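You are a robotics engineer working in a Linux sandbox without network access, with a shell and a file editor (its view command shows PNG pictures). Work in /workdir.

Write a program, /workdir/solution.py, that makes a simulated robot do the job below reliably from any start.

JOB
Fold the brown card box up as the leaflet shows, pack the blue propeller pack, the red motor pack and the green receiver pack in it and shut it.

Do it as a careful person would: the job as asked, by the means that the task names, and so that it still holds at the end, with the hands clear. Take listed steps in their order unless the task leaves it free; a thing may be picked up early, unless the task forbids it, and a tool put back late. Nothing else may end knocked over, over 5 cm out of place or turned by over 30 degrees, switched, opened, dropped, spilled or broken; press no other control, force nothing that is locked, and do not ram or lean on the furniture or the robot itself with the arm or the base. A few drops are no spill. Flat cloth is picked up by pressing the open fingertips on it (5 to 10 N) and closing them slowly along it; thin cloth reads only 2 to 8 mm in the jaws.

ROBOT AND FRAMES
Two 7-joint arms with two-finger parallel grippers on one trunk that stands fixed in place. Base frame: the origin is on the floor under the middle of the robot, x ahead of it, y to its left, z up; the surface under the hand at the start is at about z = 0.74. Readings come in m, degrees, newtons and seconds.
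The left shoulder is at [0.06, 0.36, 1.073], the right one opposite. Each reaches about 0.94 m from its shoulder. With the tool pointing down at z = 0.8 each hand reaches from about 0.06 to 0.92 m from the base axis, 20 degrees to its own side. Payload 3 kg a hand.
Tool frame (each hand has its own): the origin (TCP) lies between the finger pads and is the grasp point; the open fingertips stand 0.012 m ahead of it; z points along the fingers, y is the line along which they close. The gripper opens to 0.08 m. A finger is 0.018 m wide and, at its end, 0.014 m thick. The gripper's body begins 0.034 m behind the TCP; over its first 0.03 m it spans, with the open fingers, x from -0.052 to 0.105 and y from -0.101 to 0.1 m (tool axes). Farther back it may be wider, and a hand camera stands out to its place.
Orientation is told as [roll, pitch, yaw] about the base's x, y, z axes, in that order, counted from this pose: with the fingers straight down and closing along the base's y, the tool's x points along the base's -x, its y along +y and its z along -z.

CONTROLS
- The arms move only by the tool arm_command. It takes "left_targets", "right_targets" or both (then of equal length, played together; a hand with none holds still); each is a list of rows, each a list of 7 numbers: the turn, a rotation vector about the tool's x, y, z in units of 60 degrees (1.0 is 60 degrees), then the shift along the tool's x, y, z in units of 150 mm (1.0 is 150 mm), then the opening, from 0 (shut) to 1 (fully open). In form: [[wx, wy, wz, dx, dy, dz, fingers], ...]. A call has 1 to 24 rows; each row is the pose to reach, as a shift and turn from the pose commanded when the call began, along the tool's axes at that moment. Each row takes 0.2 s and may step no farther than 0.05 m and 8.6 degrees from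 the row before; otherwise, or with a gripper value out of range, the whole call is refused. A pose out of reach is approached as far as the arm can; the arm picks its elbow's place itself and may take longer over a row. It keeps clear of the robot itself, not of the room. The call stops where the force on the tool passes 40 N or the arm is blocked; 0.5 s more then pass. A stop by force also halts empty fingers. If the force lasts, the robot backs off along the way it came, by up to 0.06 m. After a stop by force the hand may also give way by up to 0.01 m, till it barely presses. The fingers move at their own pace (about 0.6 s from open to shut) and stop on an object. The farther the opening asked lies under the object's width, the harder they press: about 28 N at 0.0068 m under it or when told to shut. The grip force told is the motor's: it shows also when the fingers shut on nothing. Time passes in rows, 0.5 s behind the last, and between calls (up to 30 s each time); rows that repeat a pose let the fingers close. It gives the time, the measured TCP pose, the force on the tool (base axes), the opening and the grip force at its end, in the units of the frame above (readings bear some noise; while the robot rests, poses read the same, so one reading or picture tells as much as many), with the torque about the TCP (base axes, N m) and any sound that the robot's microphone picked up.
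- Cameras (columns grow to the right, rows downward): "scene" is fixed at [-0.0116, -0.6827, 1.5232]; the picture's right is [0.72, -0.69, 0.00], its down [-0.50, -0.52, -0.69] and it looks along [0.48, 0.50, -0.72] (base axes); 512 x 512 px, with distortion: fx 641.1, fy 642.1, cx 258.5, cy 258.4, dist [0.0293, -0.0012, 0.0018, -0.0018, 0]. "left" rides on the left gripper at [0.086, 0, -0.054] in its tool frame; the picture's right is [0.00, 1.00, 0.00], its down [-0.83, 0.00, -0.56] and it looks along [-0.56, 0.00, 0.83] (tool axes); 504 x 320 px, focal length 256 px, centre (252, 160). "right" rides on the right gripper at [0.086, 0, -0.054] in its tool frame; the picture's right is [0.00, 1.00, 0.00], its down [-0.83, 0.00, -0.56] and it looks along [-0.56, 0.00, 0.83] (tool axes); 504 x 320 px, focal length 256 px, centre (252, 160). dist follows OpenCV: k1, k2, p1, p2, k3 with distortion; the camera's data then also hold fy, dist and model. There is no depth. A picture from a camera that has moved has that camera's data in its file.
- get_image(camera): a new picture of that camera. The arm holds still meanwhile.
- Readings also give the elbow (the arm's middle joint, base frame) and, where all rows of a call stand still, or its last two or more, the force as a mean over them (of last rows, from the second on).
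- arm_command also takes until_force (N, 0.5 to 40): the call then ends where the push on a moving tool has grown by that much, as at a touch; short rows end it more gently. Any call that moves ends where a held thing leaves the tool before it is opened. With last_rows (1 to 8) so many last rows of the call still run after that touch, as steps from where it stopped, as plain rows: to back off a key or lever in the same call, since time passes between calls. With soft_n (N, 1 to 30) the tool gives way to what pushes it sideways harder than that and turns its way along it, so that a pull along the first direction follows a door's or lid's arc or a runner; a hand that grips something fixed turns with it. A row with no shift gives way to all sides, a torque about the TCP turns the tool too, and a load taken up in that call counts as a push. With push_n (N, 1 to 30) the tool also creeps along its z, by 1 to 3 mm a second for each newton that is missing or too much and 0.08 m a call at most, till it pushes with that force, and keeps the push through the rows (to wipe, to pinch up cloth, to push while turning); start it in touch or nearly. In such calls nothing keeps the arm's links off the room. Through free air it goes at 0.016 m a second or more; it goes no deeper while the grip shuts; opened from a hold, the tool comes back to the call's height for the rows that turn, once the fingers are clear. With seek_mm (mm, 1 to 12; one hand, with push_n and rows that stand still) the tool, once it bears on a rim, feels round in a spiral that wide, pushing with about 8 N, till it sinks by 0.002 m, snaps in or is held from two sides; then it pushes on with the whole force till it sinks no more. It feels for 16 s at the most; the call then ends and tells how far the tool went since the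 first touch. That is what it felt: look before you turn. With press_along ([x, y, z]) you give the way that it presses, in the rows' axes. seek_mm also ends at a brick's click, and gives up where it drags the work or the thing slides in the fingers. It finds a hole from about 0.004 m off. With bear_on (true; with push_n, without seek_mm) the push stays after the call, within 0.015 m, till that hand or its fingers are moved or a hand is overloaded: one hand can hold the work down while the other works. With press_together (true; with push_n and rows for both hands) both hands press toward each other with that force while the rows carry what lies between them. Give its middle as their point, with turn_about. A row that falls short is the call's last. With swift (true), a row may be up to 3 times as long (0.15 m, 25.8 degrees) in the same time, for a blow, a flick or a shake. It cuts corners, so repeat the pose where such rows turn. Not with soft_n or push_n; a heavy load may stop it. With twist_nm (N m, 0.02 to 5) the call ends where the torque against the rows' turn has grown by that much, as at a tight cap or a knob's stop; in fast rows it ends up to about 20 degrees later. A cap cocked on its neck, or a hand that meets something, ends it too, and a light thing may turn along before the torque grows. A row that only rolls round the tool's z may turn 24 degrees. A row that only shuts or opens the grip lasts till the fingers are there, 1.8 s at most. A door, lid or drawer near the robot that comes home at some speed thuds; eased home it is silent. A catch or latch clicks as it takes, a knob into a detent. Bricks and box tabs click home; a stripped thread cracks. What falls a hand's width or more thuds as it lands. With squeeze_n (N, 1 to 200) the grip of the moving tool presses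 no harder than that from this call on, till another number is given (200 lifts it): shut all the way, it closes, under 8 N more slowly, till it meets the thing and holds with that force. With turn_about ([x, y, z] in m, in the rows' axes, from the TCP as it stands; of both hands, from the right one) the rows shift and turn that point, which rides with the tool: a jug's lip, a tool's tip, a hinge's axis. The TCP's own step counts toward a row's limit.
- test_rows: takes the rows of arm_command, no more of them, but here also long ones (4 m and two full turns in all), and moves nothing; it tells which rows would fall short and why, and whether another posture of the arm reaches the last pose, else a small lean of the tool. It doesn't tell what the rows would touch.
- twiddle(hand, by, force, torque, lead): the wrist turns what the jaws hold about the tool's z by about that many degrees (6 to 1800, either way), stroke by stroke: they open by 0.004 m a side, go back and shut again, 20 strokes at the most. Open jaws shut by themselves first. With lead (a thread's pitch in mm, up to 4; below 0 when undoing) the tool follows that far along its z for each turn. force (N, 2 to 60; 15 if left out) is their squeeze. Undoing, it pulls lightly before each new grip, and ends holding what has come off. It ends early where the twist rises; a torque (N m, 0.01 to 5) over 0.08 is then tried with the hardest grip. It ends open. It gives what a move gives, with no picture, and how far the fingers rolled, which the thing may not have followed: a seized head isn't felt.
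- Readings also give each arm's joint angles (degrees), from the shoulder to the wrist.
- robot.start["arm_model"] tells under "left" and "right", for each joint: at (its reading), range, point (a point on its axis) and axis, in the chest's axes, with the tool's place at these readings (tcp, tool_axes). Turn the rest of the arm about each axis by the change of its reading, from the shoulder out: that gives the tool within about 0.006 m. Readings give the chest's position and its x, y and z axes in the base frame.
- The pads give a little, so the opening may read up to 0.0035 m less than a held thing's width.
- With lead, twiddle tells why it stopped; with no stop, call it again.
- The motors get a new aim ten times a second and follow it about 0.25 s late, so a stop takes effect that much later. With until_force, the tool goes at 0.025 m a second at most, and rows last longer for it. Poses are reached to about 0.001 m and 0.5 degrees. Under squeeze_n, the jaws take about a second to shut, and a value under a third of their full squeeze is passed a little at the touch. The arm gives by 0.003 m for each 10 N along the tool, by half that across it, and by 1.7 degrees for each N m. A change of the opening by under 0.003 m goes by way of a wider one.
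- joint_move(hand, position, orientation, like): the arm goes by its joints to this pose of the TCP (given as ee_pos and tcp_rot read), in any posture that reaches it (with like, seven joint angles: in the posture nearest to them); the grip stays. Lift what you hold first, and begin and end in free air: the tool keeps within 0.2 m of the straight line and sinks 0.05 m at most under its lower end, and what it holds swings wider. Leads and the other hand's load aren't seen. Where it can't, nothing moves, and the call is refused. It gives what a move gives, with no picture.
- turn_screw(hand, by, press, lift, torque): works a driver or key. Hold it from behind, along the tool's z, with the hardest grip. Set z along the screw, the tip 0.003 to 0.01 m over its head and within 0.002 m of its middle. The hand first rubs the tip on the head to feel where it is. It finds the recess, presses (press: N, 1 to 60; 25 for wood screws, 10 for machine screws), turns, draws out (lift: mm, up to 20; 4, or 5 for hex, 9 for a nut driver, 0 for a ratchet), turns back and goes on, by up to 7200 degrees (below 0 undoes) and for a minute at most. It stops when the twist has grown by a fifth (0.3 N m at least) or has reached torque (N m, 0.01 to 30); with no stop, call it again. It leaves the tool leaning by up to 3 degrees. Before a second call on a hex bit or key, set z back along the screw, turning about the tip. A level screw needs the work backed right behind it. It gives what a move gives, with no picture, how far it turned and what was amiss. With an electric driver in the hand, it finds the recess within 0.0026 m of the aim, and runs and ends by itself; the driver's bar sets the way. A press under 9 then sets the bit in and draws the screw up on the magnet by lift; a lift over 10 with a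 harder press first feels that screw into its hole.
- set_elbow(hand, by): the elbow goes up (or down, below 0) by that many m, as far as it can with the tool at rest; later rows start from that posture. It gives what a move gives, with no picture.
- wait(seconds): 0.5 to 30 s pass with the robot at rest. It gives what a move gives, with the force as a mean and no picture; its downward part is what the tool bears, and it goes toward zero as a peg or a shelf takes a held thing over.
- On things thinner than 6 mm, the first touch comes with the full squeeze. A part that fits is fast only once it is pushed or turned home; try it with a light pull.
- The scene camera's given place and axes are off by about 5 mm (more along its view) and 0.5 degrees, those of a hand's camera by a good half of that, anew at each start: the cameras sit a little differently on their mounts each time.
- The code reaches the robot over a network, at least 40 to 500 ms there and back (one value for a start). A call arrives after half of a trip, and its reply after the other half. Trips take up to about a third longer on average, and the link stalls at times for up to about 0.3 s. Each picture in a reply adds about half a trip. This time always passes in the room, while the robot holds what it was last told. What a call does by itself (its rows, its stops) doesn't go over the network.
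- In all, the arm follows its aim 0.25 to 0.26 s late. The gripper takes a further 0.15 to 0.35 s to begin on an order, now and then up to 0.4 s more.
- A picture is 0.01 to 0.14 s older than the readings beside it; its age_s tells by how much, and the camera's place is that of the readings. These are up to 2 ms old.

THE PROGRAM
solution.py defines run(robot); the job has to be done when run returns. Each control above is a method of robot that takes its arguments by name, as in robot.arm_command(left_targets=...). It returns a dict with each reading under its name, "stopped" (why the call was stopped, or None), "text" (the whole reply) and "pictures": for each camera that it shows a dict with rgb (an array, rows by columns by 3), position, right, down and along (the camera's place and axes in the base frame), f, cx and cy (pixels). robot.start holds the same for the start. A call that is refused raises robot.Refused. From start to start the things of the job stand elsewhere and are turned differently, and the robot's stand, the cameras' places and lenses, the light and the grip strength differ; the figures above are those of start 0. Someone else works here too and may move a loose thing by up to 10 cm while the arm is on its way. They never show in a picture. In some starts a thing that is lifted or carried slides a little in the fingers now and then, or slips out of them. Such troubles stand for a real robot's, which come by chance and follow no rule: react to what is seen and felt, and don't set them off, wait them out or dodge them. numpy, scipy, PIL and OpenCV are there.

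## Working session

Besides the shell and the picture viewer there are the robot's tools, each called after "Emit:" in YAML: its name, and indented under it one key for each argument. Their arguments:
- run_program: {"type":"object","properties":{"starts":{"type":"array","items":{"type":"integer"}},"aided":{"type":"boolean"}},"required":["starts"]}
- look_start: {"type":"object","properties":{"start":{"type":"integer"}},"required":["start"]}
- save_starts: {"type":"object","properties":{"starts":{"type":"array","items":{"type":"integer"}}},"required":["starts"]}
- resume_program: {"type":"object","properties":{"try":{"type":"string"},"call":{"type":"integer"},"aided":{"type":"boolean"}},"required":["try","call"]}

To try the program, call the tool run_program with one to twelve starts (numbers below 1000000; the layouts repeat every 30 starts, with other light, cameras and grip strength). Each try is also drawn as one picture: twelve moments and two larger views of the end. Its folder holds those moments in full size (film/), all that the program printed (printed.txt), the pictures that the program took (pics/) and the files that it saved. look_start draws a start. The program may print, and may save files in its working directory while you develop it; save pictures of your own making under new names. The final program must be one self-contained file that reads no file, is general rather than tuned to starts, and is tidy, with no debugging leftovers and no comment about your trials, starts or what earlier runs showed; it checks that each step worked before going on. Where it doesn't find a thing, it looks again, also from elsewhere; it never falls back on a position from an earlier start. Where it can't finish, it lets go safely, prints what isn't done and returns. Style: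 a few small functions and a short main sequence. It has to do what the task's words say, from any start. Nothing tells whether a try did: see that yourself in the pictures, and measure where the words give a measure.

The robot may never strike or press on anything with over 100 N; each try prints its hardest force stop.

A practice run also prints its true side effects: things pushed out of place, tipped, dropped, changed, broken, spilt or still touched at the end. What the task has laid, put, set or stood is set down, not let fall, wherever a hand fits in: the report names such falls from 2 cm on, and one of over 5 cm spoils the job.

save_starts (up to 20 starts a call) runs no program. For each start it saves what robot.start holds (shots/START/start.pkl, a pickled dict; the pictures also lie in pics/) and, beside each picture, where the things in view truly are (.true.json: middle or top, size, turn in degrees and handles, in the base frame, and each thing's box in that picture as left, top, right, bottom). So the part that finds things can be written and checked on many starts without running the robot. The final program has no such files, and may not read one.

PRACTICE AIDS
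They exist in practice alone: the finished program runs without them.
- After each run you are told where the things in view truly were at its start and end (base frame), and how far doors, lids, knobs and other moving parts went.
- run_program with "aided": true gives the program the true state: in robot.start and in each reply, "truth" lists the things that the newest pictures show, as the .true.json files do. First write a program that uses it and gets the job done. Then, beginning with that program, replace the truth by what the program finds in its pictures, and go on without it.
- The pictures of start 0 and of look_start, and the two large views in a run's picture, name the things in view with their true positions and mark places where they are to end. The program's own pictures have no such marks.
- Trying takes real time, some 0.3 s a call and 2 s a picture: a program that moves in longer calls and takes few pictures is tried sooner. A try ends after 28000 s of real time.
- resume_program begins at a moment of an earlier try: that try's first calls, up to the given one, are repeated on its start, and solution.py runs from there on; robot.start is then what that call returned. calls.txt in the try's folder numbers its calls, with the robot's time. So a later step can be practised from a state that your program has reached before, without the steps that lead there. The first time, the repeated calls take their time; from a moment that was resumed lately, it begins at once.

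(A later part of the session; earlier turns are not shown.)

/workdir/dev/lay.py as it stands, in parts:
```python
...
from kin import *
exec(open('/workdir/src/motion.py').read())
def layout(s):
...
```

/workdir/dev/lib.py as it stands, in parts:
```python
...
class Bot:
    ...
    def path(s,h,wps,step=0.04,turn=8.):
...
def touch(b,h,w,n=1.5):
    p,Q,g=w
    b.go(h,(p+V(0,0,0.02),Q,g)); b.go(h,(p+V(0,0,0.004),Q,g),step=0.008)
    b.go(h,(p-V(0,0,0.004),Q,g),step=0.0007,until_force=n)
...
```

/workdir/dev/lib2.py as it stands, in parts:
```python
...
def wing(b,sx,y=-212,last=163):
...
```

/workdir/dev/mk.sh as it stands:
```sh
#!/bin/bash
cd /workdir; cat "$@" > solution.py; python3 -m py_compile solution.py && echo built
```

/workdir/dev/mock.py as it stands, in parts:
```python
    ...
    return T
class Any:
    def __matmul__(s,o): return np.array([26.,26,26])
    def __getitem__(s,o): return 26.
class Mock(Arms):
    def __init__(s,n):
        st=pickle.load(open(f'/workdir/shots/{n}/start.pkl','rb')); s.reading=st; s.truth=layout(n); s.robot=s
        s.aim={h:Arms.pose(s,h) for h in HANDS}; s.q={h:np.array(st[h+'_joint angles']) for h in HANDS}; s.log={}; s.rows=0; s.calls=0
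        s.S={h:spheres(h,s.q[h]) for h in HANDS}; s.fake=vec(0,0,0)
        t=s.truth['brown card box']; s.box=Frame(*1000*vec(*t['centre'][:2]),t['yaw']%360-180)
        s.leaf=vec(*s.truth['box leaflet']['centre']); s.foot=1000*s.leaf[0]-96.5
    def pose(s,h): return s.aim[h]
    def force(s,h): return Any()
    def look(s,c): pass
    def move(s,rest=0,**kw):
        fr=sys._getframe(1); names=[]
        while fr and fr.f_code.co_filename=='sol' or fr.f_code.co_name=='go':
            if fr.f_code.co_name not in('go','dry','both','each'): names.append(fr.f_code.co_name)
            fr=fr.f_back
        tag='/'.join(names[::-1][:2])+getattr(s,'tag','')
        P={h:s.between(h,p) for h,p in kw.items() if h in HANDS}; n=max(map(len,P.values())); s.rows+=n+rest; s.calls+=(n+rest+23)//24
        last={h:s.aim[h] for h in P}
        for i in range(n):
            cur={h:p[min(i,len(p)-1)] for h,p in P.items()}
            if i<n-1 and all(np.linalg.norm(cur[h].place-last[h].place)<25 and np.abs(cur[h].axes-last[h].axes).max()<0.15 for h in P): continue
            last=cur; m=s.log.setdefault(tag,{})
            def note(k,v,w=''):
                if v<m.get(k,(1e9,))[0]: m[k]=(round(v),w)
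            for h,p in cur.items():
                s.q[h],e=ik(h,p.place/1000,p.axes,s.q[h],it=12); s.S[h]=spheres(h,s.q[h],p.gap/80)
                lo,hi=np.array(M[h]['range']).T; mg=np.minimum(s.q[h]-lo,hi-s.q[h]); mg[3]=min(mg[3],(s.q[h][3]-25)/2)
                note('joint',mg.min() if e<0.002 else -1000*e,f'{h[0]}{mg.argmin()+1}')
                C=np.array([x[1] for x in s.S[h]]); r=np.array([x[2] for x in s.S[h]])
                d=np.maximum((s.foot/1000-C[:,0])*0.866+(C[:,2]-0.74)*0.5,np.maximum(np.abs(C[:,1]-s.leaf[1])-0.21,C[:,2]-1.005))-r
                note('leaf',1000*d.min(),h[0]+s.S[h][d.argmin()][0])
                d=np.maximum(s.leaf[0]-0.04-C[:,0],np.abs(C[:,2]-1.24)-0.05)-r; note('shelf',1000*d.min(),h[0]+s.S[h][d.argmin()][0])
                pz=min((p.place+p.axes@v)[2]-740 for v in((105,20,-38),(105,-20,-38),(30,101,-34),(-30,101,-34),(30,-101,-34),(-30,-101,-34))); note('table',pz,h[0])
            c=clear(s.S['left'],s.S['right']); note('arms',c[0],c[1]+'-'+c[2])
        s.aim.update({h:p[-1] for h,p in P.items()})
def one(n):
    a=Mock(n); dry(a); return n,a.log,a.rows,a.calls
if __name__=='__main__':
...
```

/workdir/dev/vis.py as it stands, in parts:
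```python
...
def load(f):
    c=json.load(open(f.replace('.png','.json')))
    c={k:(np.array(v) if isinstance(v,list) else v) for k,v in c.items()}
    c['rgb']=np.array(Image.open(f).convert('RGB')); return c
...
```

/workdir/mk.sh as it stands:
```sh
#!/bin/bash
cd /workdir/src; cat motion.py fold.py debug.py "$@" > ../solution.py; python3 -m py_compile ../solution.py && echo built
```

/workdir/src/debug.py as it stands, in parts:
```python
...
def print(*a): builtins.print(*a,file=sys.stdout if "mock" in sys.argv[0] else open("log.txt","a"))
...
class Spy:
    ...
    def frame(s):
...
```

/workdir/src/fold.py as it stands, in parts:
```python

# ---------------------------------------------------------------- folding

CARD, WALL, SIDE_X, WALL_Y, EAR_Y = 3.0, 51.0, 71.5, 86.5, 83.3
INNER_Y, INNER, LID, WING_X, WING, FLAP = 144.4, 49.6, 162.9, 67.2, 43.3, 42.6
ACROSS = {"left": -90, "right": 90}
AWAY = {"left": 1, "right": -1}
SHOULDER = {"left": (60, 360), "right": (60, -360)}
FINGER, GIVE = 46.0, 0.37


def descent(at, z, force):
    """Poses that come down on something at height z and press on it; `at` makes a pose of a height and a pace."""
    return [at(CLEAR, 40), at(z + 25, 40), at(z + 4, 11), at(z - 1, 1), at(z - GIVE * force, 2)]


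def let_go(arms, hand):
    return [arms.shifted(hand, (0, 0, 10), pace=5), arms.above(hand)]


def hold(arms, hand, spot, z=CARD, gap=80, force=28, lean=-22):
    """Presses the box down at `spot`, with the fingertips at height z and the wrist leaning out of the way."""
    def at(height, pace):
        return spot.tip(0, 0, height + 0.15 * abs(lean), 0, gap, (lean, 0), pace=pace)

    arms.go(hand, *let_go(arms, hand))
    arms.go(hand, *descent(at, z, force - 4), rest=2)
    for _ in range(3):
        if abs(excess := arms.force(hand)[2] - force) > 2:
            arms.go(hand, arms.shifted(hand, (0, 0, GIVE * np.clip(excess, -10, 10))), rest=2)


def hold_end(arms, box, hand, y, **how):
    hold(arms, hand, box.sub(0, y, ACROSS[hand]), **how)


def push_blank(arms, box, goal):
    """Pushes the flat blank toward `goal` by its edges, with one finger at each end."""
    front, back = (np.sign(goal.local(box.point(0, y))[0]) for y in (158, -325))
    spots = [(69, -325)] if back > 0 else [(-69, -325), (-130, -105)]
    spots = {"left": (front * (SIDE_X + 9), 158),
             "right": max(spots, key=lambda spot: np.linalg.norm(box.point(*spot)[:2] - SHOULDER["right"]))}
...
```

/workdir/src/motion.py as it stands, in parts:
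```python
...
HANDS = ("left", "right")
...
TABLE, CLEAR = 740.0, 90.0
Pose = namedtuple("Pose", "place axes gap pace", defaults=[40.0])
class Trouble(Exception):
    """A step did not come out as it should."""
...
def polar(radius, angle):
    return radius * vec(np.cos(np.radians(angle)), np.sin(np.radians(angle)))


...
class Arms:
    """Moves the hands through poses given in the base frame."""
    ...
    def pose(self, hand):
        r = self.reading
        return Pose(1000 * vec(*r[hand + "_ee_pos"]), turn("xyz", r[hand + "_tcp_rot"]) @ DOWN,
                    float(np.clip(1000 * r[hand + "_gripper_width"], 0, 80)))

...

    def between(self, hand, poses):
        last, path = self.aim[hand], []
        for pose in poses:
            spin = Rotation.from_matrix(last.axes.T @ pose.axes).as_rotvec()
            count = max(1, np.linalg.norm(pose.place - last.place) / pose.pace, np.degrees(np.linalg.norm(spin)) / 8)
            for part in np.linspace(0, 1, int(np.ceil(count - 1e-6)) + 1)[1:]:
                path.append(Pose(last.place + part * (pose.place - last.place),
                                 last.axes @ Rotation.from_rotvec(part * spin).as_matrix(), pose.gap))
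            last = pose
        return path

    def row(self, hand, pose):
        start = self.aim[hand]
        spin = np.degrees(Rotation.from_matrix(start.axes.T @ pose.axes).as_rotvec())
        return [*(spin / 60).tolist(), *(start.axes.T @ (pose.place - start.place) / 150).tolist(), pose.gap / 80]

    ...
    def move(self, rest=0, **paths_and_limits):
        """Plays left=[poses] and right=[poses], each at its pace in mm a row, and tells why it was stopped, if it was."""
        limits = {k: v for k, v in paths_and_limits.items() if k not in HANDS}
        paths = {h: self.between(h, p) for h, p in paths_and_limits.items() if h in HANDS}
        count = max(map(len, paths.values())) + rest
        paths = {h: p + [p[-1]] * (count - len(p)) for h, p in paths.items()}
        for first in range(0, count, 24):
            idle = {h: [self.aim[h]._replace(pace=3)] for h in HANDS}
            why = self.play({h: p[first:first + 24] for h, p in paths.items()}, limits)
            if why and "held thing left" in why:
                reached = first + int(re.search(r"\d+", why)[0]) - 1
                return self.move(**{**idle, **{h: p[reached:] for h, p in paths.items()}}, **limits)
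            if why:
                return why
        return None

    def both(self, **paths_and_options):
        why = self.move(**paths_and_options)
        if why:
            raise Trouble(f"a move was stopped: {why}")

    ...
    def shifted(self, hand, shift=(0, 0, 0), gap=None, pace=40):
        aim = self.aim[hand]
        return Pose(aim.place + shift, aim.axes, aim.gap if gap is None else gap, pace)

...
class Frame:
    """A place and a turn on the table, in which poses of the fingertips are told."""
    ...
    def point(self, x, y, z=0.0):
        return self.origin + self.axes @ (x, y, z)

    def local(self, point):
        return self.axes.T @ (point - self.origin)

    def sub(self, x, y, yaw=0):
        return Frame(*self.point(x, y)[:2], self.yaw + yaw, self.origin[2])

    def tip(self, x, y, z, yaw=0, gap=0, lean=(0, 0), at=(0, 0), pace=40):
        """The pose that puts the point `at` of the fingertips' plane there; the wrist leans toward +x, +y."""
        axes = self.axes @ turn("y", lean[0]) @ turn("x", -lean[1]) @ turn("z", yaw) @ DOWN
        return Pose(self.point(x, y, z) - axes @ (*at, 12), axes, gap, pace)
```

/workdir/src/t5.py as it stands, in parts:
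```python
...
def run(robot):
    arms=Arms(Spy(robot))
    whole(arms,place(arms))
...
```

```bash
cd /workdir; grep -h "out of reach" runs/086*/log.txt | sed 's/.*\[["\x27]/ /' ; cat runs/046_start20/solution.py | tail -45; cat runs/046_start20/log.txt | cut -c1-250 | head -30
```

```text
 left hand out of reach, approached as far as the arm can: row 10 (row 10: the arm would meet the robot's body; short by 0.014 m and 0.0 degrees)"]
 left hand out of reach, approached as far as the arm can: row 1 (row 1: the arm would meet the other arm; short by 0.004 m and 0.0 degrees)']
            if h+'_targets' in kw or kw.get('hand')==h: o+=f" {h[0].upper()}{B.local(p)} g{1000*r[h+'_gripper_width']:.0f} F{f}"
            elif np.linalg.norm(f)>2.5: o+=f" {h[0]}F{np.round(f)}"
        if 'brown card box' in s.truth:
            t=s.truth['brown card box']; o+=f" box{np.round(B.local(1000*vec(*t['centre'])))} {(t['yaw']-B.yaw)%360-180:.0f} t{t['tilt']}"
        extra=[l for l in rep['text'].split('\n') if not l.startswith(('left_','right_','chest','clock','left joints','right joints'))]
        print(o,s.ang(),[e[:150] for e in extra if e] or '')
    def frame(s):
        t=s.truth['brown card box']; a=t['yaw']+180
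        M={'brown card box':(0,0),'left side':(71.5,0),'right side':(-71.5,0),'front wall':(0,86.6),'back wall':(0,-86.6)}
        if abs(s.truth.get('back wall',{'now':9})['now'])<3: M['lid']=(0,-137.5)
        if abs(s.truth.get('front wall',{'now':9})['now'])<3: M['wall top']=(0,137.5)
        k=[n for n in M if n in s.fresh]
        A=np.array([complex(*M[n]) for n in k]); B=1000*np.array([complex(*s.truth[n].get('pivot',s.truth[n]['centre'])[:2]) for n in k])
        if len(k)>=4: a=np.degrees(np.angle(np.sum((B-B.mean())*np.conj(A-A.mean()))))
        c=B.mean()-A.mean()*np.exp(1j*np.radians(a))
        s.box=Frame(c.real,c.imag,(a+180)%360-180); print('frame',s.box.origin,round(s.box.yaw,1)); return s.box
def true_box(arms,*cams):
    for c in cams: arms.look(c)
    return arms.robot.frame()
def true_packs(spy):
    out=[]
    for n,(l,w) in (('blue propeller pack',(84,34)),('red motor pack',(44,40)),('green receiver pack',(58,34))):
        if n in spy.truth:
            p=spy.truth[n]; f=Frame(*1000*vec(*p['centre'][:2]),p['yaw']); out+=[f.point(i*l/2,j*w/2) for i in(-1,0,1) for j in(-1,0,1)]
    return np.array(out)
def place(arms,gapx=178):
    spy=arms.robot; box=spy.frame(); foot=1000*spy.truth['box leaflet']['centre'][0]-96.5
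    C=true_packs(spy); C=C[np.abs(C[:,0]-(foot-gapx))<110]
    goal=Frame(foot-gapx,min(box.origin[1],C[:,1].min()-232),0); print('goal',goal.origin)
    for k in range(4):
        if max(abs(goal.local(box.point(0,y))[0]) for y in(158,-325))<7 and goal.local(box.origin)[1]<8: break
        push_blank(arms,box,goal); box=true_box(arms,'right','left')
    return box
def run(robot):
    arms=Arms(Spy(robot))
    for bx,by in((424,-30),(360,-230),(460,-170)):
        box=Frame(bx,by,0,TABLE+110); arms.robot.box=box
        for ly,lean in((177,10),(55,0)):
            arms.move(right=[box.tip(0,ly-260,20,90,60)],left=[box.tip(0,ly,0,-90,80,(0,lean))])
            for x,z,l in((88,0,(0,0)),(88,60,(0,0)),(0,30,(0,0)),(-88,0,(0,0)),(-88,60,(0,0)),(-70,20,(28,0)),(70,20,(-28,0))):
                if bx==460 and x==88: x=60
                print('case',bx,by,ly,x,z,l)
                if arms.move(right=[box.tip(x,ly-230,z,90,60,l)]): continue
                arms.move(right=[box.tip(x,ly-170,z,90,60,l,pace=30),box.tip(x,ly-70,z,90,60,l,pace=10)])
                arms.move(right=[box.tip(x,ly-230,z,90,60,l)])cat: runs/046_start20/log.txt: No such file or directory
```

```bash
cd /workdir; sed -n 80,118p dev/lib.py; for r in 006 008 009; do echo == $r; cut -c1-200 runs/${r}_start0/printed.txt | head -24; done
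```

```text
            e=w[0]-s.pose(h)[0]
            if np.linalg.norm(e)<tol: break
            s.go(h,(s.cmd[h][0]+e,None))
        return np.round((s.cmd[h][0]-s.pose(h)[0])*1000,1)
    def press(s,h,x,y,R,n=12,g=None,z=3):
        s.go(h,s.tip(x,y,z+25,R,g)); s.go(h,s.tip(x,y,z+4,R,g),step=0.008); s.go(h,s.tip(x,y,z-4,R),step=0.0008,until_force=2)
        s.go(h,*[(None,)]*3,push_n=n,bear_on=True)
    def drag(s,h,x,y,d,turn=0,R=None,n=14):
        R=rpy(0,0,0) if R is None else R
        s.go(h,s.tip(x,y,30,R,1)); s.go(h,s.tip(x,y,7,R,1),step=0.008)
        s.go(h,s.tip(x,y,0,R,1),step=0.0008,until_force=2)
        s.go(h,*[(None,)]*3,push_n=n)
        p,Q=s.cmd[h]
        s.go(h,(p+V(*d,0),rz(turn)@Q),step=0.004,turn=1.5,push_n=n)
        s.go(h,(s.cmd[h][0]+V(0,0,0.03),None)); s.frame(); print('drag ->',s.o,s.a)
    def fix2(s,W,tol=0.0004,n=3):
        s.play({h:s.path(h,[w]) for h,w in W.items()})
        for i in range(n):
            E={h:w[0]-s.pose(h)[0] for h,w in W.items()}
            if max(map(np.linalg.norm,E.values()))<tol: break
            s.play({h:s.path(h,[(s.cmd[h][0]+e,None)]) for h,e in E.items()})
H=[(None,)]*2
SG={'left':1,'right':-1}
def up(b,h,d): return (b.cmd[h][0]+V(0,0,d),None)
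def place(b):
    b.frame(); foot=b.truth['box leaflet']['centre'][0]-0.0965
    b.go('right',b.tip(0,0,200,rpy(0,0,0)))
    for k in range(4):
        b.look('right'); b.frame()
        d=foot-0.163-b.o[0]; print('place',b.o,b.a,d)
        if abs(d)<0.007 and abs(b.a)<2.5: break
        b.drag('right',0,-30,(d*1.17,0),-b.a)
        b.go('right',b.tip(0,0,200,rpy(0,0,0)))

def T(b,h,x,z,lean=0,y=0):
    s=SG[h]; return b.tip(s*x,y,z,rpy(0,s*lean,0),0,(s*9,0,12))
def squeeze(b,X,Z,n):
    b.fix2({h:T(b,h,X[h],Z[h]) for h in SG},tol=0.0008); b.rep('down')
    for k in range(16):
== 006
[ 0.4798 -0.1624  0.74  ] 2.0713649399165206
  stopped: row 10 (right hand): the force on the tool changed by as much as was asked; the commanded pose now 
[6] pressed L [-16.  364.2 198.7] [ 0.5  0.8 -0.1] R [  0.4 -50.2   3.1] [-0.7 -1.6  4.7] box [0. 0. 1.] -178.0 0 {} 
[7] dragged L [-16.  364.1 198.7] [-0.  -0.4  0. ] R [-28.3 -49.1   3.1] [3.2 1.  6.7] box [-14.   1.   1.] -178.0 0 {} 
[8] up L [-15.5 364.  198.7] [-0.3 -0.1 -0.8] R [-29.7 -50.7  79.4] [ 0.   0.4 -1. ] box [-14.   1.   1.] -178.0 0 {} 
[ 0.4656 -0.1616  0.74  ] 2.2501675810239874
[9]  L [58.8 42.1 80.7] [0.  1.  0.1] R [-140.1  -28.7   78.6] [-0.7  0.  -0.2] box [ 0. -0.  1.] -178.0 0 {} 
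[10]  L [12.6 70.9 79.9] [ 0.7 -0.1 -0.1] R [-140.1  -28.8   78.6] [ 1.1  0.1 -0.4] box [ 0. -0.  1.] -178.0 0 {} 
  stopped: row 9 (left hand): the force on the tool changed by as much as was asked; the commanded pose now li
[13] hold L [12.4 71.1  3.1] [-4.7  7.2 21.8] R [-140.3  -28.7   78.7] [ 0.4 -0.  -0.4] box [ 0. -0.  1.] -178.0 0 {} 
[ 0.7 -1.2  1. ]
[15]  L [12.8 70.4  3. ] [-3.7  5.3 19.9] R [-136.1  -30.     5.1] [-0.1 -0.3 -0.4] box [ 0. -0.  1.] -178.0 0 {} 
== 008
[ 0.4798 -0.1624  0.74  ] 2.0713649399165206
  stopped: row 8 (right hand): the force on the tool changed by as much as was asked; the commanded pose now l
[5] pressed 15 L [-15.8 364.3 199.9] [ 0.1 -0.   0.2] R [-19.5 -50.5   3.2] [-3.2 -2.  13.4] box [0. 0. 1.] -178.0 0 {} 
[6] dragged L [-15.6 364.2 199.8] [ 0.4 -0.  -0.6] R [-41.2 -49.4   3.2] [ 5.9 -1.7 12.1] box [-19.   1.   1.] -178.0 0 {} 
[-41.2 -49.4   3.2]
  stopped: row 9 (right hand): the force on the tool changed by as much as was asked; the commanded pose now l
[10] pressed 3 L [  6.  363.3 199.9] [0.3 0.3 0.6] R [-29.6 -49.5   5.4] [-0.6 -0.8  2.9] box [0. 0. 1.] -178.0 0 {} 
[11] dragged L [  6.  363.3 199.9] [-0.6 -0.2 -0.2] R [ -4.9 -49.2   5.5] [-2.3 -2.1  4.7] box [10. -0.  1.] -178.0 0 {} 
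[  3.8 -49.2   3.2]
  stopped: row 7 (right hand): the force on the tool changed by as much as was asked; the commanded pose now l
[15] pressed 12 L [ -5.4 363.1 199.9] [ 0.9 -0.1 -0.5] R [-28.2 -49.4   5.2] [-3.7 -0.4 11.7] box [ 0. -0.  1.] -178.0 0 {} 
[16] dragged L [ -5.3 363.  199.9] [0.1 0.3 0.3] R [-49.3 -49.3   5.4] [ 4.2 -1.5 11. ] box [-18.   0.   1.] -178.0 0 {} 
[-40.6 -49.2   3.1]
  stopped: row 8 (right hand): the force on the tool changed by as much as was asked; the commanded pose now l
[20] pressed 8 L [ 14.1 362.5 199.9] [ 0.   0.  -1.1] R [-11.9 -49.1   4.9] [-1.8 -1.5  7.9] box [ 0. -0.  1.] -178.0 0 {} 
[21] dragged L [ 14.2 362.4 199.8] [-0.5 -0.3 -0.1] R [-35.4 -48.2   5. ] [3.  0.7 7.1] box [-18.   0.   1.] -178.0 0 {} 
[-44.2 -48.1   3.1]
  stopped: row 5 (right hand): the force on the tool changed by as much as was asked; the commanded pose now l
[25] pressed 8 L [ 33.1 361.7 199.9] [ 0.8 -0.6  0.4] R [-12.3 -51.2   5. ] [-2.8 -0.5  8.2] box [-0. -0.  1.] -178.0 0 {} 
[26] dragged L [ 33.2 361.7 199.8] [-0.5 -0.5 -0.2] R [-35.8 -50.8   5.1] [ 3.2 -1.   7.1] box [-15.   1.   2.] -177.0 0 {} 
[-44.6 -50.8   3.2]
== 009
[ 0.4139 -0.1627  0.74  ] 3.3039498597003387
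  stopped: row 6 (right hand): the force on the tool changed by as much as was asked; the commanded pose now l
drag -> [ 0.401  -0.1623  0.74  ] 2.1140232206444693
  stopped: row 11 (left hand): the force on the tool changed by as much as was asked; the commanded pose now l
[10] hold L [11.  71.4  3.9] [-2.4  5.8 15.4] R [-138.4  -49.8   58.9] [-0.1 -0.1  0.1] box [0. 0. 1.] -178.0 0 {} 
[15]  L [11.  71.   3.9] [-3.6  6.8 17.8] R [-134.7  -50.1   -4.8] [0.2 0.8 0.7] box [-0. -1.  1.] -178.0 0 {} 
[16] x -123.0 L [11.2 70.6  4. ] [-2.2  5.5 18.1] R [-130.3  -50.4   -6.3] [-2.7 -1.1 -0.1] box [ 1. -1.  1.] -178.0 0 {} 
[17] x -122.2 L [11.3 70.5  4. ] [-2.   5.  17.9] R [-130.1  -50.1   -6.3] [-2.3 -0.7 -0.3] box [ 1. -1.  1.] -178.0 0 {} 
[18] x -121.4 L [11.5 70.3  4. ] [-2.   5.2 19.1] R [-129.6  -50.1   -5.7] [-3.3 -1.3 -0.1] box [ 1. -1.  1.] -177.0 0 {'right side': 0.6} 
[19] x -120.6 L [11.9 70.4  4. ] [-1.2  5.  19.6] R [-128.6  -50.5   -5.8] [-5.8 -3.3 -0.4] box [ 2. -1.  1.] -177.0 0 {'right side': 0.6} 
[20] lift 5 L [12.  70.3  4. ] [-1.1  4.4 19.4] R [-128.5  -49.9   -2.2] [-4.8 -1.1 -0.6] box [ 2. -1.  2.] -177.0 0 {'right side': 3.9} 
[21] lift 10 L [12.2 70.2  4.1] [-0.3  4.2 19.5] R [-128.2  -50.     2.6] [-4.5 -1.5 -1.2] box [ 2. -1.  3.] -177.0 1 {'back wall': -1.2, 'right side': 7.1, 'front wall': 0.9, 'left front ear': 0.8} 
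[22] lift 15 L [12.4 70.1  4.1] [-0.1  3.6 19.1] R [-127.6  -49.7    7.1] [-3.6 -0.7 -2. ] box [ 3. -2.  3.] -177.0 1 {'back wall': -1.4, 'right side': 6.9, 'front wall': 1.6, 'left front ear': 1.4, '
[23] lift 20 L [12.9 70.1  4.2] [ 1.3  4.  18.8] R [-126.2  -50.2   11. ] [-6.4 -2.  -2. ] box [ 4. -2.  4.] -177.0 2 {'back wall': -1.7, 'right side': 9.7, 'front wall': 1.8, 'lid': -0.7, 'left front
[24] lift 30 L [13.9 69.4  4.4] [ 3.2  2.9 18.5] R [-123.2  -50.4   18.7] [-7.9 -1.9 -2.3] box [ 5. -2.  6.] -176.0 3 {'back wall': -1.9, 'right side': 13.4, 'front wall': 3.5, 'lid': -0.8, 'left fron
[25] lift 40 L [14.7 69.2  4. ] [ 4.3  2.1 18.3] R [-116.2  -50.    26.6] [-6.3 -2.2 -1. ] box [ 7. -3.  1.] -176.0 0 {'right side': 4.5, 'front wall': 0.8, 'left front ear': 1.3, 'right front ear': 1
```

```bash
cd /workdir; for d in runs/08[3-6]*; do echo $d $(stat -c %y $d | cut -c12-19) $(ls -l --time-style=full-iso $d $d/pics | awk '{print $7}' | cut -c1-8 | grep : | sort | sed -n '1p;$p'); done; tail -n 3 runs/086_start2/calls.txt | cut -c1-200; python3 -c "
import pickle
s=pickle.load(open('shots/0/start.pkl','rb')); print(s['arm_model']['right']); print({k:(v if k!='rgb' else v.shape) for k,v in s['pictures']['left'].items()})"
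```

```text
runs/083_start5 01:49:23 00:00:00 01:49:23
runs/084_start5 01:53:45 00:00:00 01:53:45
runs/085_start5 01:59:44 00:00:00 01:59:44
runs/086_start10 02:09:21 00:00:00 02:09:21
runs/086_start2 02:11:25 00:00:00 02:11:25
runs/086_start23 02:12:03 00:00:00 02:12:03
94 231.6 s arm_command
95 234.8 s arm_command
96 236.4 s arm_command
{'at': [14.94, -5.89, 5.4, 127.45, 0.65, 58.41, 19.95], 'range': [[-164.0, 164.0], [-99.0, 99.0], [-164.0, 164.0], [6.0, 174.0], [-164.0, 164.0], [-33.0, 179.0], [-209.0, 119.0]], 'point': [[0.06, -0.36, 0.0], [0.06, -0.36, 0.0], [0.0287, -0.3684, 0.3143], [0.1056, -0.3398, 0.3228], [0.4533, -0.2124, 0.1919], [0.4533, -0.2124, 0.1919], [0.536, -0.1824, 0.0848]], 'axis': [[0.0, 0.0, 1.0], [-0.2578, 0.9662, 0.0], [-0.0991, -0.0264, 0.9947], [-0.3471, 0.9378, -0.0096], [0.8006, 0.2909, -0.5239], [-0.3415, 0.9399, 0.0], [-0.0001, 0.0, -1.0]], 'slides': [False, False, False, False, False, False, False], 'tcp': [0.536, -0.1824, -0.0152], 'tool_axes': [[-1.0, -0.0004, 0.0001], [-0.0004, 1.0, 0.0], [-0.0001, 0.0, -1.0]]}
{'position': array([0.4117, 0.243 , 1.0508]), 'right': array([-0.0026,  1.    , -0.0014]), 'down': array([0.8276, 0.003 , 0.5614]), 'along': array([ 5.614e-01,  4.000e-04, -8.276e-01]), 'f': 256.2, 'cx': 252.0, 'cy': 160.0, 'age_s': 0.016, 'rgb': (320, 504, 3)}
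```

```bash
cd /workdir; mkdir -p old; cp -r src old/src_v1; python3 - <<'E'
s=open('src/motion.py').read()
a=s.index('    def between(self'); b=s.index('    def row(self')
s=s[:a]+'''    def between(self, paths):
        """Cuts the hands' ways into rows, so that both hands reach each of their poses together."""
        last, rows = {hand: self.aim[hand] for hand in paths}, {hand: [] for hand in paths}
        for index in range(max(map(len, paths.values()))):
            goals = {hand: path[min(index, len(path) - 1)] for hand, path in paths.items()}
            spins = {h: Rotation.from_matrix(last[h].axes.T @ goal.axes).as_rotvec() for h, goal in goals.items()}
            count = max(max(1, np.linalg.norm(goal.place - last[h].place) / goal.pace, np.degrees(np.linalg.norm(spins[h])) / 8)
                        for h, goal in goals.items())
            for part in np.linspace(0, 1, int(np.ceil(count - 1e-6)) + 1)[1:]:
                for h, goal in goals.items():
                    rows[h].append(Pose(last[h].place + part * (goal.place - last[h].place),
                                        last[h].axes @ Rotation.from_rotvec(part * spins[h]).as_matrix(), goal.gap))
            last = goals
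        return rows

'''+s[b:]
a=s.index('        paths = {h: self.between(h, p)'); b=s.index('            idle = ')
s=s[:a]+'''        paths = {h: p + p[-1:] * rest for h, p in self.between({h: paths_and_limits[h] for h in paths_and_limits.keys() - limits}).items()}
        for first in range(0, max(map(len, paths.values())), 24):
'''+s[b:]
open('src/motion.py','w').write(s)
open('src/fold.py','w').write('''
# ---------------------------------------------------------------- folding

CARD, WALL, SIDE_X, WALL_Y, EAR_Y = 3.0, 51.0, 71.5, 86.5, 83.3
INNER_Y, INNER, LID, WING_X, WING, FLAP = 144.4, 49.6, 162.9, 67.2, 43.3, 42.6
ACROSS = {"left": -90, "right": 90}
AWAY = {"left": 1, "right": -1}
OTHER = {"left": "right", "right": "left"}
LANE = {"left": 100, "right": -190}
HIGH, GIVE = 170.0, 0.37


def raised(pose, height):
    """The pose straight over this one with the fingertips at least that high."""
    low = (pose.place + 12 * pose.axes[:, 2])[2] - TABLE
    return pose._replace(place=pose.place + (0, 0, max(0, height - low)), pace=45)


def travel(arms, box, height=CLEAR, **goals):
    """Brings the hands up, apart and over their new poses, so that they only turn where they are clear of each other."""
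    def aside(hand, pose):
        shift = max(0, AWAY[hand] * (LANE[hand] - box.local(pose.place)[1]))
        return pose._replace(place=pose.place + box.axes @ (0, AWAY[hand] * shift, 0))

    paths = {}
    for hand, goal in goals.items():
        start, goal = raised(arms.aim[hand], height), raised(goal, height)
        paths[hand] = [arms.shifted(hand, (0, 0, 8), pace=8), start, aside(hand, start), aside(hand, goal), goal]
    arms.both(**paths)


def stand_back(arms, box):
    """Brings the hands to where their cameras see the whole box."""
    height = CLEAR if box.fold["back wall"] < 5 else HIGH
    travel(arms, box, height, **{hand: box.tip(30, LANE[hand], HIGH, 0, 80, (20, 0)) for hand in HANDS})


def pinning(spot, z=CARD, gap=80, lean=-22):
    """The pose that touches the card at `spot` and height z, with the wrist leaning out of the way."""
    return spot.tip(0, 0, z + 0.15 * abs(lean), 0, gap, (lean, 0))


def pin(arms, box, hand, touch, ready, force=28, height=CLEAR):
    """Presses the box down with one hand at the pose `touch`, while the other hand comes over the pose `ready`."""
    travel(arms, box, height, **{hand: touch, OTHER[hand]: ready})
    steps = ((25, 45), (4, 11), (-1, 1.3), (-GIVE * (force - 4), 2.5))
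    arms.go(hand, *[touch._replace(place=touch.place + (0, 0, z), pace=pace) for z, pace in steps], rest=2)
    for _ in range(3):
        if abs(excess := arms.force(hand)[2] - force) > 2.5:
            arms.go(hand, arms.shifted(hand, (0, 0, GIVE * np.clip(excess, -10, 10))), rest=2)


def pin_end(arms, box, hand, y, ready, force=28, height=CLEAR, **how):
    pin(arms, box, hand, pinning(box.sub(0, y, ACROSS[hand]), **how), ready, force, height)


def lowered(pose):
    return [pose._replace(place=pose.place + (0, 0, z), pace=pace) for z, pace in ((18, 45), (4, 8), (0, 2))]


def square_blank(arms, box, goal):
    """Pushes the flat blank sideways to `goal` by its edges, with one finger at each end."""
    front, back = (np.sign(goal.local(box.point(0, y))[0]) for y in (158, -325))
    spots = {"left": (front * (SIDE_X + 9), 158), "right": (back * 69, -325)}
    starts = {hand: box.tip(x + 9 * np.sign(x), y + 5 * AWAY[hand], 1.5) for hand, (x, y) in spots.items()}
    travel(arms, box, **starts)
    arms.both(**{hand: lowered(start) for hand, start in starts.items()})
    arms.both(**{hand: [goal.tip(x, y, 1.5, pace=8)] for hand, (x, y) in spots.items()})


def shove_blank(arms, box, way):
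    """Pushes the flat blank lengthwise by the end of its flap."""
    def fingers(y):
        return box.tip(0, y - WALL_Y - WALL - LID - FLAP, 1.2, ACROSS["right"], 60, (0, -4), (-9, 0), 12)

    travel(arms, box, left=box.tip(0, 200, HIGH), right=fingers(-10))
    arms.go("right", *lowered(fingers(-10)), fingers(way), fingers(way - 8))


def lift_edge(arms, hand, hinge, finger, length, force):
    """Slides a fingertip up to a flat panel's free edge, pushes it toward its crease and lifts it by friction.

    `finger` makes a pose of the tip's distance from the crease and its height.
    """
    def go(*steps):
        poses = [finger(x, z)._replace(pace=pace) for x, z, pace in steps]
        arms.go(hand, *[pose._replace(place=pose.place + (0, 0, low)) for pose in poses], rest=2)
        return arms.force(hand) @ hinge.axes

    depth, low = -4, 0.5
    push, _, bearing = go((length + 6, 20, 45), (length + 6, 4, 8), (length + 6, 0.5, 1.3))
    while push < force:
        depth, low = depth + 1.5, low + np.clip(GIVE * (bearing - 2.5), -1.2, 1.2)
        if depth > 18:
            raise Trouble("the card's edge was not felt")
        push, _, bearing = go((length - depth, 0, 1.5))
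    go(*[(*polar(length, tilt) - (depth - np.interp(tilt, (20, 50), (0, push / 3.5 - 2)), 0), 40) for tilt in np.linspace(3, 50, 14)])


def crack(arms, box, hand, touch, hinge, yaw, length, force):
    """Starts a fold with the side of the shut fingers and lets it spring back, while the other hand pins the card."""
    def finger(x, z):
        return hinge.tip(x, 0, z, yaw, 0, (np.clip(z / 2 - 4, -2, 12), 0), (polar(9, yaw)[0], 0), 6)

    pin(arms, box, OTHER[hand], touch, finger(length + 6, 0), 30)
    lift_edge(arms, hand, hinge, finger, length, force)
    arms.go(hand, *[finger(*polar(length, tilt) - (0, 2)) for tilt in np.linspace(50, 15, 7)], finger(length + 8, 10))


def crack_across(arms, box, side, x, y, length):
    """Starts a fold at the far or the near side, pinning the card in line with the push."""
    if side > 0:
        crack(arms, box, "right", pinning(box.sub(-35, y + 25), lean=-20), box.sub(x, y - 20), 0, length, 16)
    else:
        crack(arms, box, "left", pinning(box.sub(35, y - 25), lean=25), box.sub(-x, y + 20, 180), 180, length, 16)


def crease(arms, box, hand, touch, side, hinge, y, length, angle, lean=0):
    """Folds a started panel at one side over to `angle` with a finger's pad, and lets it spring back."""
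    def pad(x, z, pace=40):
        return box.tip(side * (hinge + x - 25), y, z + 0.15 * lean, ACROSS[hand], 50, (0, lean * AWAY[hand]), pace=pace)

    def pushing(tilt, pace=8):
        along = polar(length - 1.2, tilt) - (0, 10.8) if tilt < 90 else polar(length - 12, tilt)
        return pad(*along + polar(CARD / 2, tilt - 90) + (0, CARD / 2), pace)

    pin(arms, box, OTHER[hand], touch, pad(length + 5, 0))
    arms.go(hand, pad(length + 5, 26), pad(length + 5, 7, 8))
    for part in np.array_split(np.arange(angle, 16, -8)[::-1], 2):
        arms.go(hand, *[pushing(tilt) for tilt in part], rest=1)
    arms.go(hand, pad(12, length - 8, 12), pad(12, 70))


def start_side(arms, box, side):
    crack_across(arms, box, side, SIDE_X, 0, WALL)


def fold_side(arms, box, side):
    crease(arms, box, "left", pinning(box.sub(0, -155, ACROSS["right"])), side, SIDE_X, 20, WALL, 130)


def fold_ear(arms, box, side, end):
    """Sweeps one ear round and then pinches it toward its side wall, so that it comes to rest square."""
    def jaws(x, y, gap, z=35, pace=40):
        return box.tip(side * x, end * y, z, ACROSS[hand], gap, (0, 10 * AWAY[hand]), pace=pace)

    def behind(angle, z=35):
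        hinge, radius = np.interp(angle, (110, 130), (78, SIDE_X)), np.interp(angle, (25, 70), (48, 40))
        along, facing = polar(1, 90 + angle), polar(1, angle)
        x, y = (hinge, EAR_Y) + radius * along + (CARD / 2 + np.abs(facing) @ (7, 9)) * facing
        gap = np.interp(angle, (35, 88, 108, 128, 145, 165), (0, 60, 60, 46, 33, 20))
        return jaws(x + 7 + gap / 2, y, gap, z)

    hand, pinned = ("left", -155) if end > 0 else ("left", -250) if side < 0 else ("right", 177)
    pin_end(arms, box, OTHER[hand], pinned, jaws(117, 131, 0))
    arms.go(hand, jaws(117, 131, 0, pace=20), jaws(97, 131, 0, pace=10), *map(behind, (5, 20, 35, *np.linspace(41, 88, 9))), rest=2)
    arms.go(hand, *map(behind, np.linspace(94, 160, 12)), *[jaws(68, 47, gap) for gap in (20, 20, 15)], rest=2)
    arms.go(hand, *map(behind, np.linspace(155, 85, 8)), behind(85), behind(85, z=85))


def raise_front(arms, box):
    """Stands the front wall up by its far edge and lets it spring back."""
    def finger(y, z, lean=0, pace=8):
        return box.tip(0, y, z, ACROSS["left"], 0, (0, lean), (-9, 0), pace)

    def around(radius, angle, lower=0):
        return finger(*(WALL_Y, CARD / 2 - lower) + polar(radius, angle), np.interp(angle, (25, 55, 116), (0, 15, 28)), 16)

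    crack(arms, box, "left", pinning(box.sub(0, -35, ACROSS["right"]), lean=-8), box.sub(0, INNER_Y, 90), 180, INNER, 8)
    arms.go("left", finger(199, 7), finger(187, 10), *[around(np.interp(a, (15, 25, 40), (102, 98, 97)), a, 12) for a in range(17, 56, 3)], rest=1)
    arms.go("left", *[around(86, a) for a in range(54, 117, 5)], rest=1)
    arms.go("left", *[around(90, a) for a in (100, 85, 70, 55)], finger(170, 70, 15, 16), finger(175, 110, 0, 16))


def lock_front(arms, box):
    """Rolls the front wall over the ears and presses its tabs home, while the right hand holds the side walls upright."""
    def jaws(inner, outer, z):
        return box.tip(0, (inner + outer) / 2, z, 0, outer - inner, pace=8)

    def leading(y, z):
        return jaws(y + 14, y + 74, z)

    def on_ears(z, gap, pace=4):
        return box.tip(0, -81, z + 1, ACROSS["right"], gap, (0, -20), pace=pace)

    travel(arms, box, 110, left=leading(165, 0), right=on_ears(0, 80))
    arms.go("right", on_ears(72, 80, 15), *map(on_ears, np.linspace(65, 43, 14), np.linspace(80, 26, 14)), rest=3)
    arms.go("left", leading(165, 85), leading(143, 80), *[leading(*(WALL_Y, 1.5) + polar(107 - a / 5, a)) for a in range(55, 91, 7)], rest=1)
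    arms.go("left", *[leading(*p) for p in ((75, 90), (62, 89), (50, 87), (40, 83), (31, 76), (26, 68), (25, 61), (25, 56))], rest=1)
    for steps in (((41.5, 95, 48), (45, 93, 41), (50, 91, 35), (54, 90, 28), (54, 90, 20), (54, 90, 13)),
                  ((59, 90, 13), (64, 90, 13), (69, 90, 13), (74, 90, 13), (78, 89, 13), (83, 83, 13))):
        arms.go("left", *[jaws(*step) for step in steps for _ in range(2)], rest=2)
    arms.clicks = 0
    for squeeze, z in ((8, 1), (200, 1), (8, -1), (200, -1), (4, -1)):
        if arms.clicks < 2:
            arms.go("left", jaws(83, 83, z)._replace(pace=1.5), rest=3, squeeze_n=squeeze)
    arms.go("left", jaws(69, 97, 8), rest=3, squeeze_n=200)
    if arms.clicks < 2:
        raise Trouble("the front wall's tabs did not click home")


def slide(arms, box, goal):
    """Draws the tray to `goal` by its front wall."""
    def grip(frame, z, gap, pace=40):
        return frame.tip(0, 83, z, 0, gap, pace=pace)

    travel(arms, box, left=grip(box, 30, 36))
    arms.go("left", grip(box, 30, 36, 15))
    arms.go("left", grip(box, 30, 0), squeeze_n=15)
    arms.go("left", grip(goal, 30, 0, 12), rest=2)
    arms.go("left", grip(goal, 30, 36), squeeze_n=200)


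def start_wing(arms, box, side):
    crack_across(arms, box, side, WING_X, -236, WING)


def fold_wing(arms, box, side):
    if side > 0:
        crease(arms, box, "right", pinning(box.sub(0, -81, ACROSS["left"]), 49, lean=-18), 1, WING_X, -255, WING, 177, 15)
    else:
        crease(arms, box, "left", pinning(box.sub(0, -330, ACROSS["right"]), gap=70), -1, WING_X, -215, WING, 177, 17)


def lid_point(wall, lid, along, across=0):
    """Where (y, z) a point of the lid is, with the back wall and the lid folded by these angles."""
    y, z = (WALL_Y, CARD / 2) + polar(WALL, wall) + polar(along, wall + lid) + polar(across, wall + lid + 90)
    return -y, z


def lift_lid(arms, box):
    """Lifts the lid off the table by its far wing."""
    def jaws(angle, gap, across=14, pace=15):
        return box.tip(WING_X, *lid_point(angle, 0, 125, across), ACROSS["right"], gap, (0, angle - 20), pace=pace)

    pin_end(arms, box, "left", 76, jaws(0, 40), 26, z=54, lean=-30)
    arms.go("right", jaws(0, 40), rest=1)
    arms.go("right", jaws(0, 0), squeeze_n=12)
    arms.go("right", *[jaws(angle, 0) for angle in (*range(4, 61, 4), 52, 44, 36, 28, 20)], rest=1)
    arms.go("right", jaws(20, 30), squeeze_n=200)
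    arms.go("right", jaws(20, 30, CLEAR, 30))


def raise_back(arms, box):
    """Takes the flap between the fingers, stands the back wall up by it and then creases it."""
    def fork(wall, lid, flap, heading, gap=6, out=-14, pace=15):
        y, z = lid_point(wall, lid, LID + polar(28, flap)[0], polar(28, flap)[1]) + polar(out, 180 - heading)
        return box.tip(30, y, z, 0, gap, (0, heading - 90), pace=pace)

    def turned(wall, lid, heading, **how):
        return fork(wall, lid, heading - wall - lid, heading, **how)

    wall, lid, flap = (box.fold[name] for name in ("back wall", "lid", "flap"))
    pin_end(arms, box, "left", 76, fork(wall, lid, flap, 55, 56, 70), 26, 140, z=54, lean=-36)
    arms.go("right", fork(wall, lid, flap, 55, 56, 70, 40), fork(wall, lid, flap, 55, 56), rest=1)
    arms.go("right", *[fork(wall + (45 - wall) * k, lid + (8 - lid) * k, flap, 55, 56 - 50 * k) for k in np.linspace(0, 1, 12)], rest=2)
    arms.go("right", *[turned(a, 10, max(55, a - 5)) for a in np.linspace(48, 92, 12)], rest=2)
    arms.go("right", *[turned(a, 8, 87 + (92 - a) * 0.62) for a in np.linspace(88, 24, 12)], rest=2)
    arms.go("right", *[turned(a, 8, 110) for a in (30, 36, 42, 48, 54)], rest=1)
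    arms.go("right", *[turned(a, 4, a + 55) for a in (48, 42, 36)], turned(32, 2, 87, gap=50), rest=2)
    arms.go("right", turned(32, 2, 87, gap=50, out=50, pace=30))


def on_lid(box, wall, lid, along=151, across=-CARD / 2, pace=16):
    """The right hand's pose with its fingertips on the outside of the lid."""
    return box.tip(0, *lid_point(wall, lid, along, across), ACROSS["right"], 64, (0, -50), (-9, 0), pace)


def swing_lid(arms, box):
    """Pushes the lid up and over with the right hand, and holds it ajar."""
    wall = box.fold["back wall"] - 8
    behind = on_lid(box, wall + 8, 0, 250, 25, 40)
    pin_end(arms, box, "left", 78, behind, 18, 180, z=54, lean=-38)
    arms.go("right", behind, on_lid(box, wall, 0, 215, pace=30), on_lid(box, wall, 0), rest=1)
    arms.go("right", *[on_lid(box, a, np.interp(a, (35, 55), (0, 10))) for a in np.linspace(wall, 91, 16)],
            *[on_lid(box, 91, a) for a in np.linspace(14, 42, 8)], rest=1)
    arms.go("left", arms.shifted("left", box.axes @ (0, 8, 10), pace=6), arms.shifted("left", box.axes @ (0, 70, 30), pace=20),
            box.tip(0, 170, 150, 0, 30, (0, 34)))
    arms.go("right", *[on_lid(box, 91, a, pace=8) for a in np.linspace(46, 61, 5)], rest=1)


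def tuck_flap(arms, box):
    """Takes the lid over with the left hand, bends the flap in behind the front wall and presses the lid shut."""
    def astride(lid, flap, lever=22, tilt=52, pace=5):
        y, z = lid_point(90, lid, *(LID, 0) + polar(lever, flap) + polar(CARD / 2, flap - 90))
        return box.tip(0, y, z, 0, 30, (0, tilt + lid - 90), (0, 15), pace)

    def pressing(lid, lean=8, gap=60, pace=4):
        return box.tip(0, *lid_point(90, lid, 138, -CARD / 2), 0, gap, (0, lean), (0, -gap / 2), pace)

    def backing(away, z=47, pace=5):
        return box.tip(0, -WALL_Y - away, z, ACROSS["right"], 64, (0, -32), (-9, 0), pace)

    arms.go("left", astride(52, 49, 32, 72, 30), astride(62, 52, 30, 62), rest=1)
    arms.go("right", on_lid(box, 91, 61, 120, -20), backing(20, 117, 30), backing(20, pace=20), backing(0), rest=1)
    arms.go("left", *[astride(62 + 3 * k, 52 + 54 * k, 30 - 8 * k, 62 - 10 * k) for k in np.linspace(0.1, 1, 10)], rest=2)
    arms.go("left", *[astride(lid, 106, pace=3) for lid in (69, 73, 77)], rest=2)
    arms.go("left", pressing(77, 24, 32), pressing(77, 8, 36), pressing(77), pressing(83, pace=3), pressing(89.5, pace=2), rest=2)
    arms.both(left=[pressing(80, pace=3)], right=[backing(15, pace=3)])


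# ---------------------------------------------------------------- packing

Pack = namedtuple("Pack", "name size berth")
PACKS = (Pack("blue propeller pack", (84, 34, 18), (0, -33)), Pack("green receiver pack", (58, 34, 17), (-27, 25)),
         Pack("red motor pack", (44, 40, 20), (32, 27)))
GRIP_Z, CARRY_Z = 10, 76


def pick(arms, pack, spot):
    yaw = (spot.yaw + 115) % 180 - 115 - spot.yaw
    wide = pack.size[1] + 22
    arms.go("left", raised(arms.aim["left"], CARRY_Z), spot.tip(0, 0, CARRY_Z, yaw, wide), spot.tip(0, 0, 30, yaw, wide, pace=25),
            spot.tip(0, 0, GRIP_Z, yaw, wide, pace=8), rest=1)
    arms.go("left", arms.shifted("left", gap=0))
    arms.go("left", arms.shifted("left", (0, 0, CARRY_Z - GRIP_Z), pace=15))


def set_in(arms, box, pack):
    def at(z, gap=0, pace=30):
        return box.tip(*pack.berth, z, 0, gap, pace=pace)

    arms.go("left", at(CARRY_Z), rest=1)
    arms.go("left", at(GRIP_Z + 12, pace=12), at(GRIP_Z + CARD - 0.5, pace=3), rest=1)
    arms.go("left", at(GRIP_Z + CARD, pack.size[1] + 7), rest=1)
    arms.go("left", at(CARRY_Z, pack.size[1] + 7, 20))
''')
open('src/scan.py','w').write('''
class Any:
    def __matmul__(s,o): return np.array([26.,26,26])
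    def __getitem__(s,o): return 28.
class Dry(Arms):
    clicks=property(lambda s:2,lambda s,v:None)
    def __init__(s,aim): s.aim=dict(aim); s.keys=[]
    def force(s,h): return Any()
    def move(s,rest=0,**kw):
        P={h:p for h,p in kw.items() if h in HANDS}; fr=sys._getframe(1)
        while fr.f_code.co_name in('go','both'): fr=fr.f_back
        for i in range(max(map(len,P.values()))):
            s.aim.update({h:p[min(i,len(p)-1)] for h,p in P.items()}); s.keys.append((dict(s.aim),f'{fr.f_code.co_name}:{fr.f_lineno}'))
def thin(keys,n):
    keys=list(keys)
    V=lambda k: np.concatenate([np.r_[k[0][h].place,150*k[0][h].axes.ravel()] for h in HANDS])
    X=[V(k) for k in keys]
    while len(keys)>n:
        e=[np.linalg.norm(X[i]-X[i-1])+np.linalg.norm(X[i+1]-X[i])-np.linalg.norm(X[i+1]-X[i-1]) for i in range(1,len(X)-1)]
        i=1+int(np.argmin(e)); del keys[i],X[i]
    return keys
def steps():
    G=lambda b,dx,dy,a: Frame(b.origin[0]+dx,b.origin[1]+dy,a)
    F=lambda **k: {'back wall':0,'lid':0,'flap':0,**{a.replace('_',' '):b for a,b in k.items()}}
    def packs(a,b):
        travel(a,b,HIGH,left=b.tip(0,200,HIGH),right=b.tip(60,-330,HIGH,0,80,(20,0)))
        for p in PACKS: set_in(a,b,p)
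    return {'side+':(lambda a,b:start_side(a,b,1),F()),'side-':(lambda a,b:start_side(a,b,-1),F()),
      'fside+':(lambda a,b:fold_side(a,b,1),F()),'fside-':(lambda a,b:fold_side(a,b,-1),F()),
      'ear++':(lambda a,b:fold_ear(a,b,1,1),F()),'ear-+':(lambda a,b:fold_ear(a,b,-1,1),F()),
      'ear+-':(lambda a,b:fold_ear(a,b,1,-1),F()),'ear--':(lambda a,b:fold_ear(a,b,-1,-1),F()),
      'raise':(raise_front,F()),'lock':(lock_front,F()),
      'wing+':(lambda a,b:start_wing(a,b,1),F()),'wing-':(lambda a,b:start_wing(a,b,-1),F()),
      'fwing+':(lambda a,b:fold_wing(a,b,1),F()),'fwing-':(lambda a,b:fold_wing(a,b,-1),F()),
      'lift':(lift_lid,F()),'back':(raise_back,F(back_wall=12)),'packs':(packs,F(back_wall=33)),
      'shut':(lambda a,b:(swing_lid(a,b),tuck_flap(a,b)),F(back_wall=33,flap=49))}
def keys_of(arms,name,box,n=23):
    f,box.fold=steps()[name]; d=Dry(arms.aim); stand_back(d,box); d.keys=d.keys[-1:]
    f(d,box); return thin(d.keys,n)
def probe(arms,keys,squeeze=0):
    rows={h+'_targets':[arms.row(h,k[0][h]._replace(place=k[0][h].place-(0,AWAY[h]*squeeze/2,0))) for k in keys] for h in HANDS}
    try: return arms.robot.test_rows(**rows)['text']
    except arms.robot.Refused as e: return 'REFUSED '+str(e)
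''')
open('src/t6.py','w').write('''def run(robot):
    arms=Arms(robot); box=Frame(400,-60,0); box.fold={'back wall':0}; stand_back(arms,box)
    import time
    for name,x,y in(('lock',365,-80),('ear--',350,-208),('side+',430,-143),('fwing-',350,-200),('shut',350,-200)):
        t=time.time(); k=keys_of(arms,name,Frame(x,y,0)); print(name,x,y,[q[1] for q in k]); print(probe(arms,k)); print(time.time()-t)
''')
E
./mk.sh scan.py t6.py
```

```text
built
```

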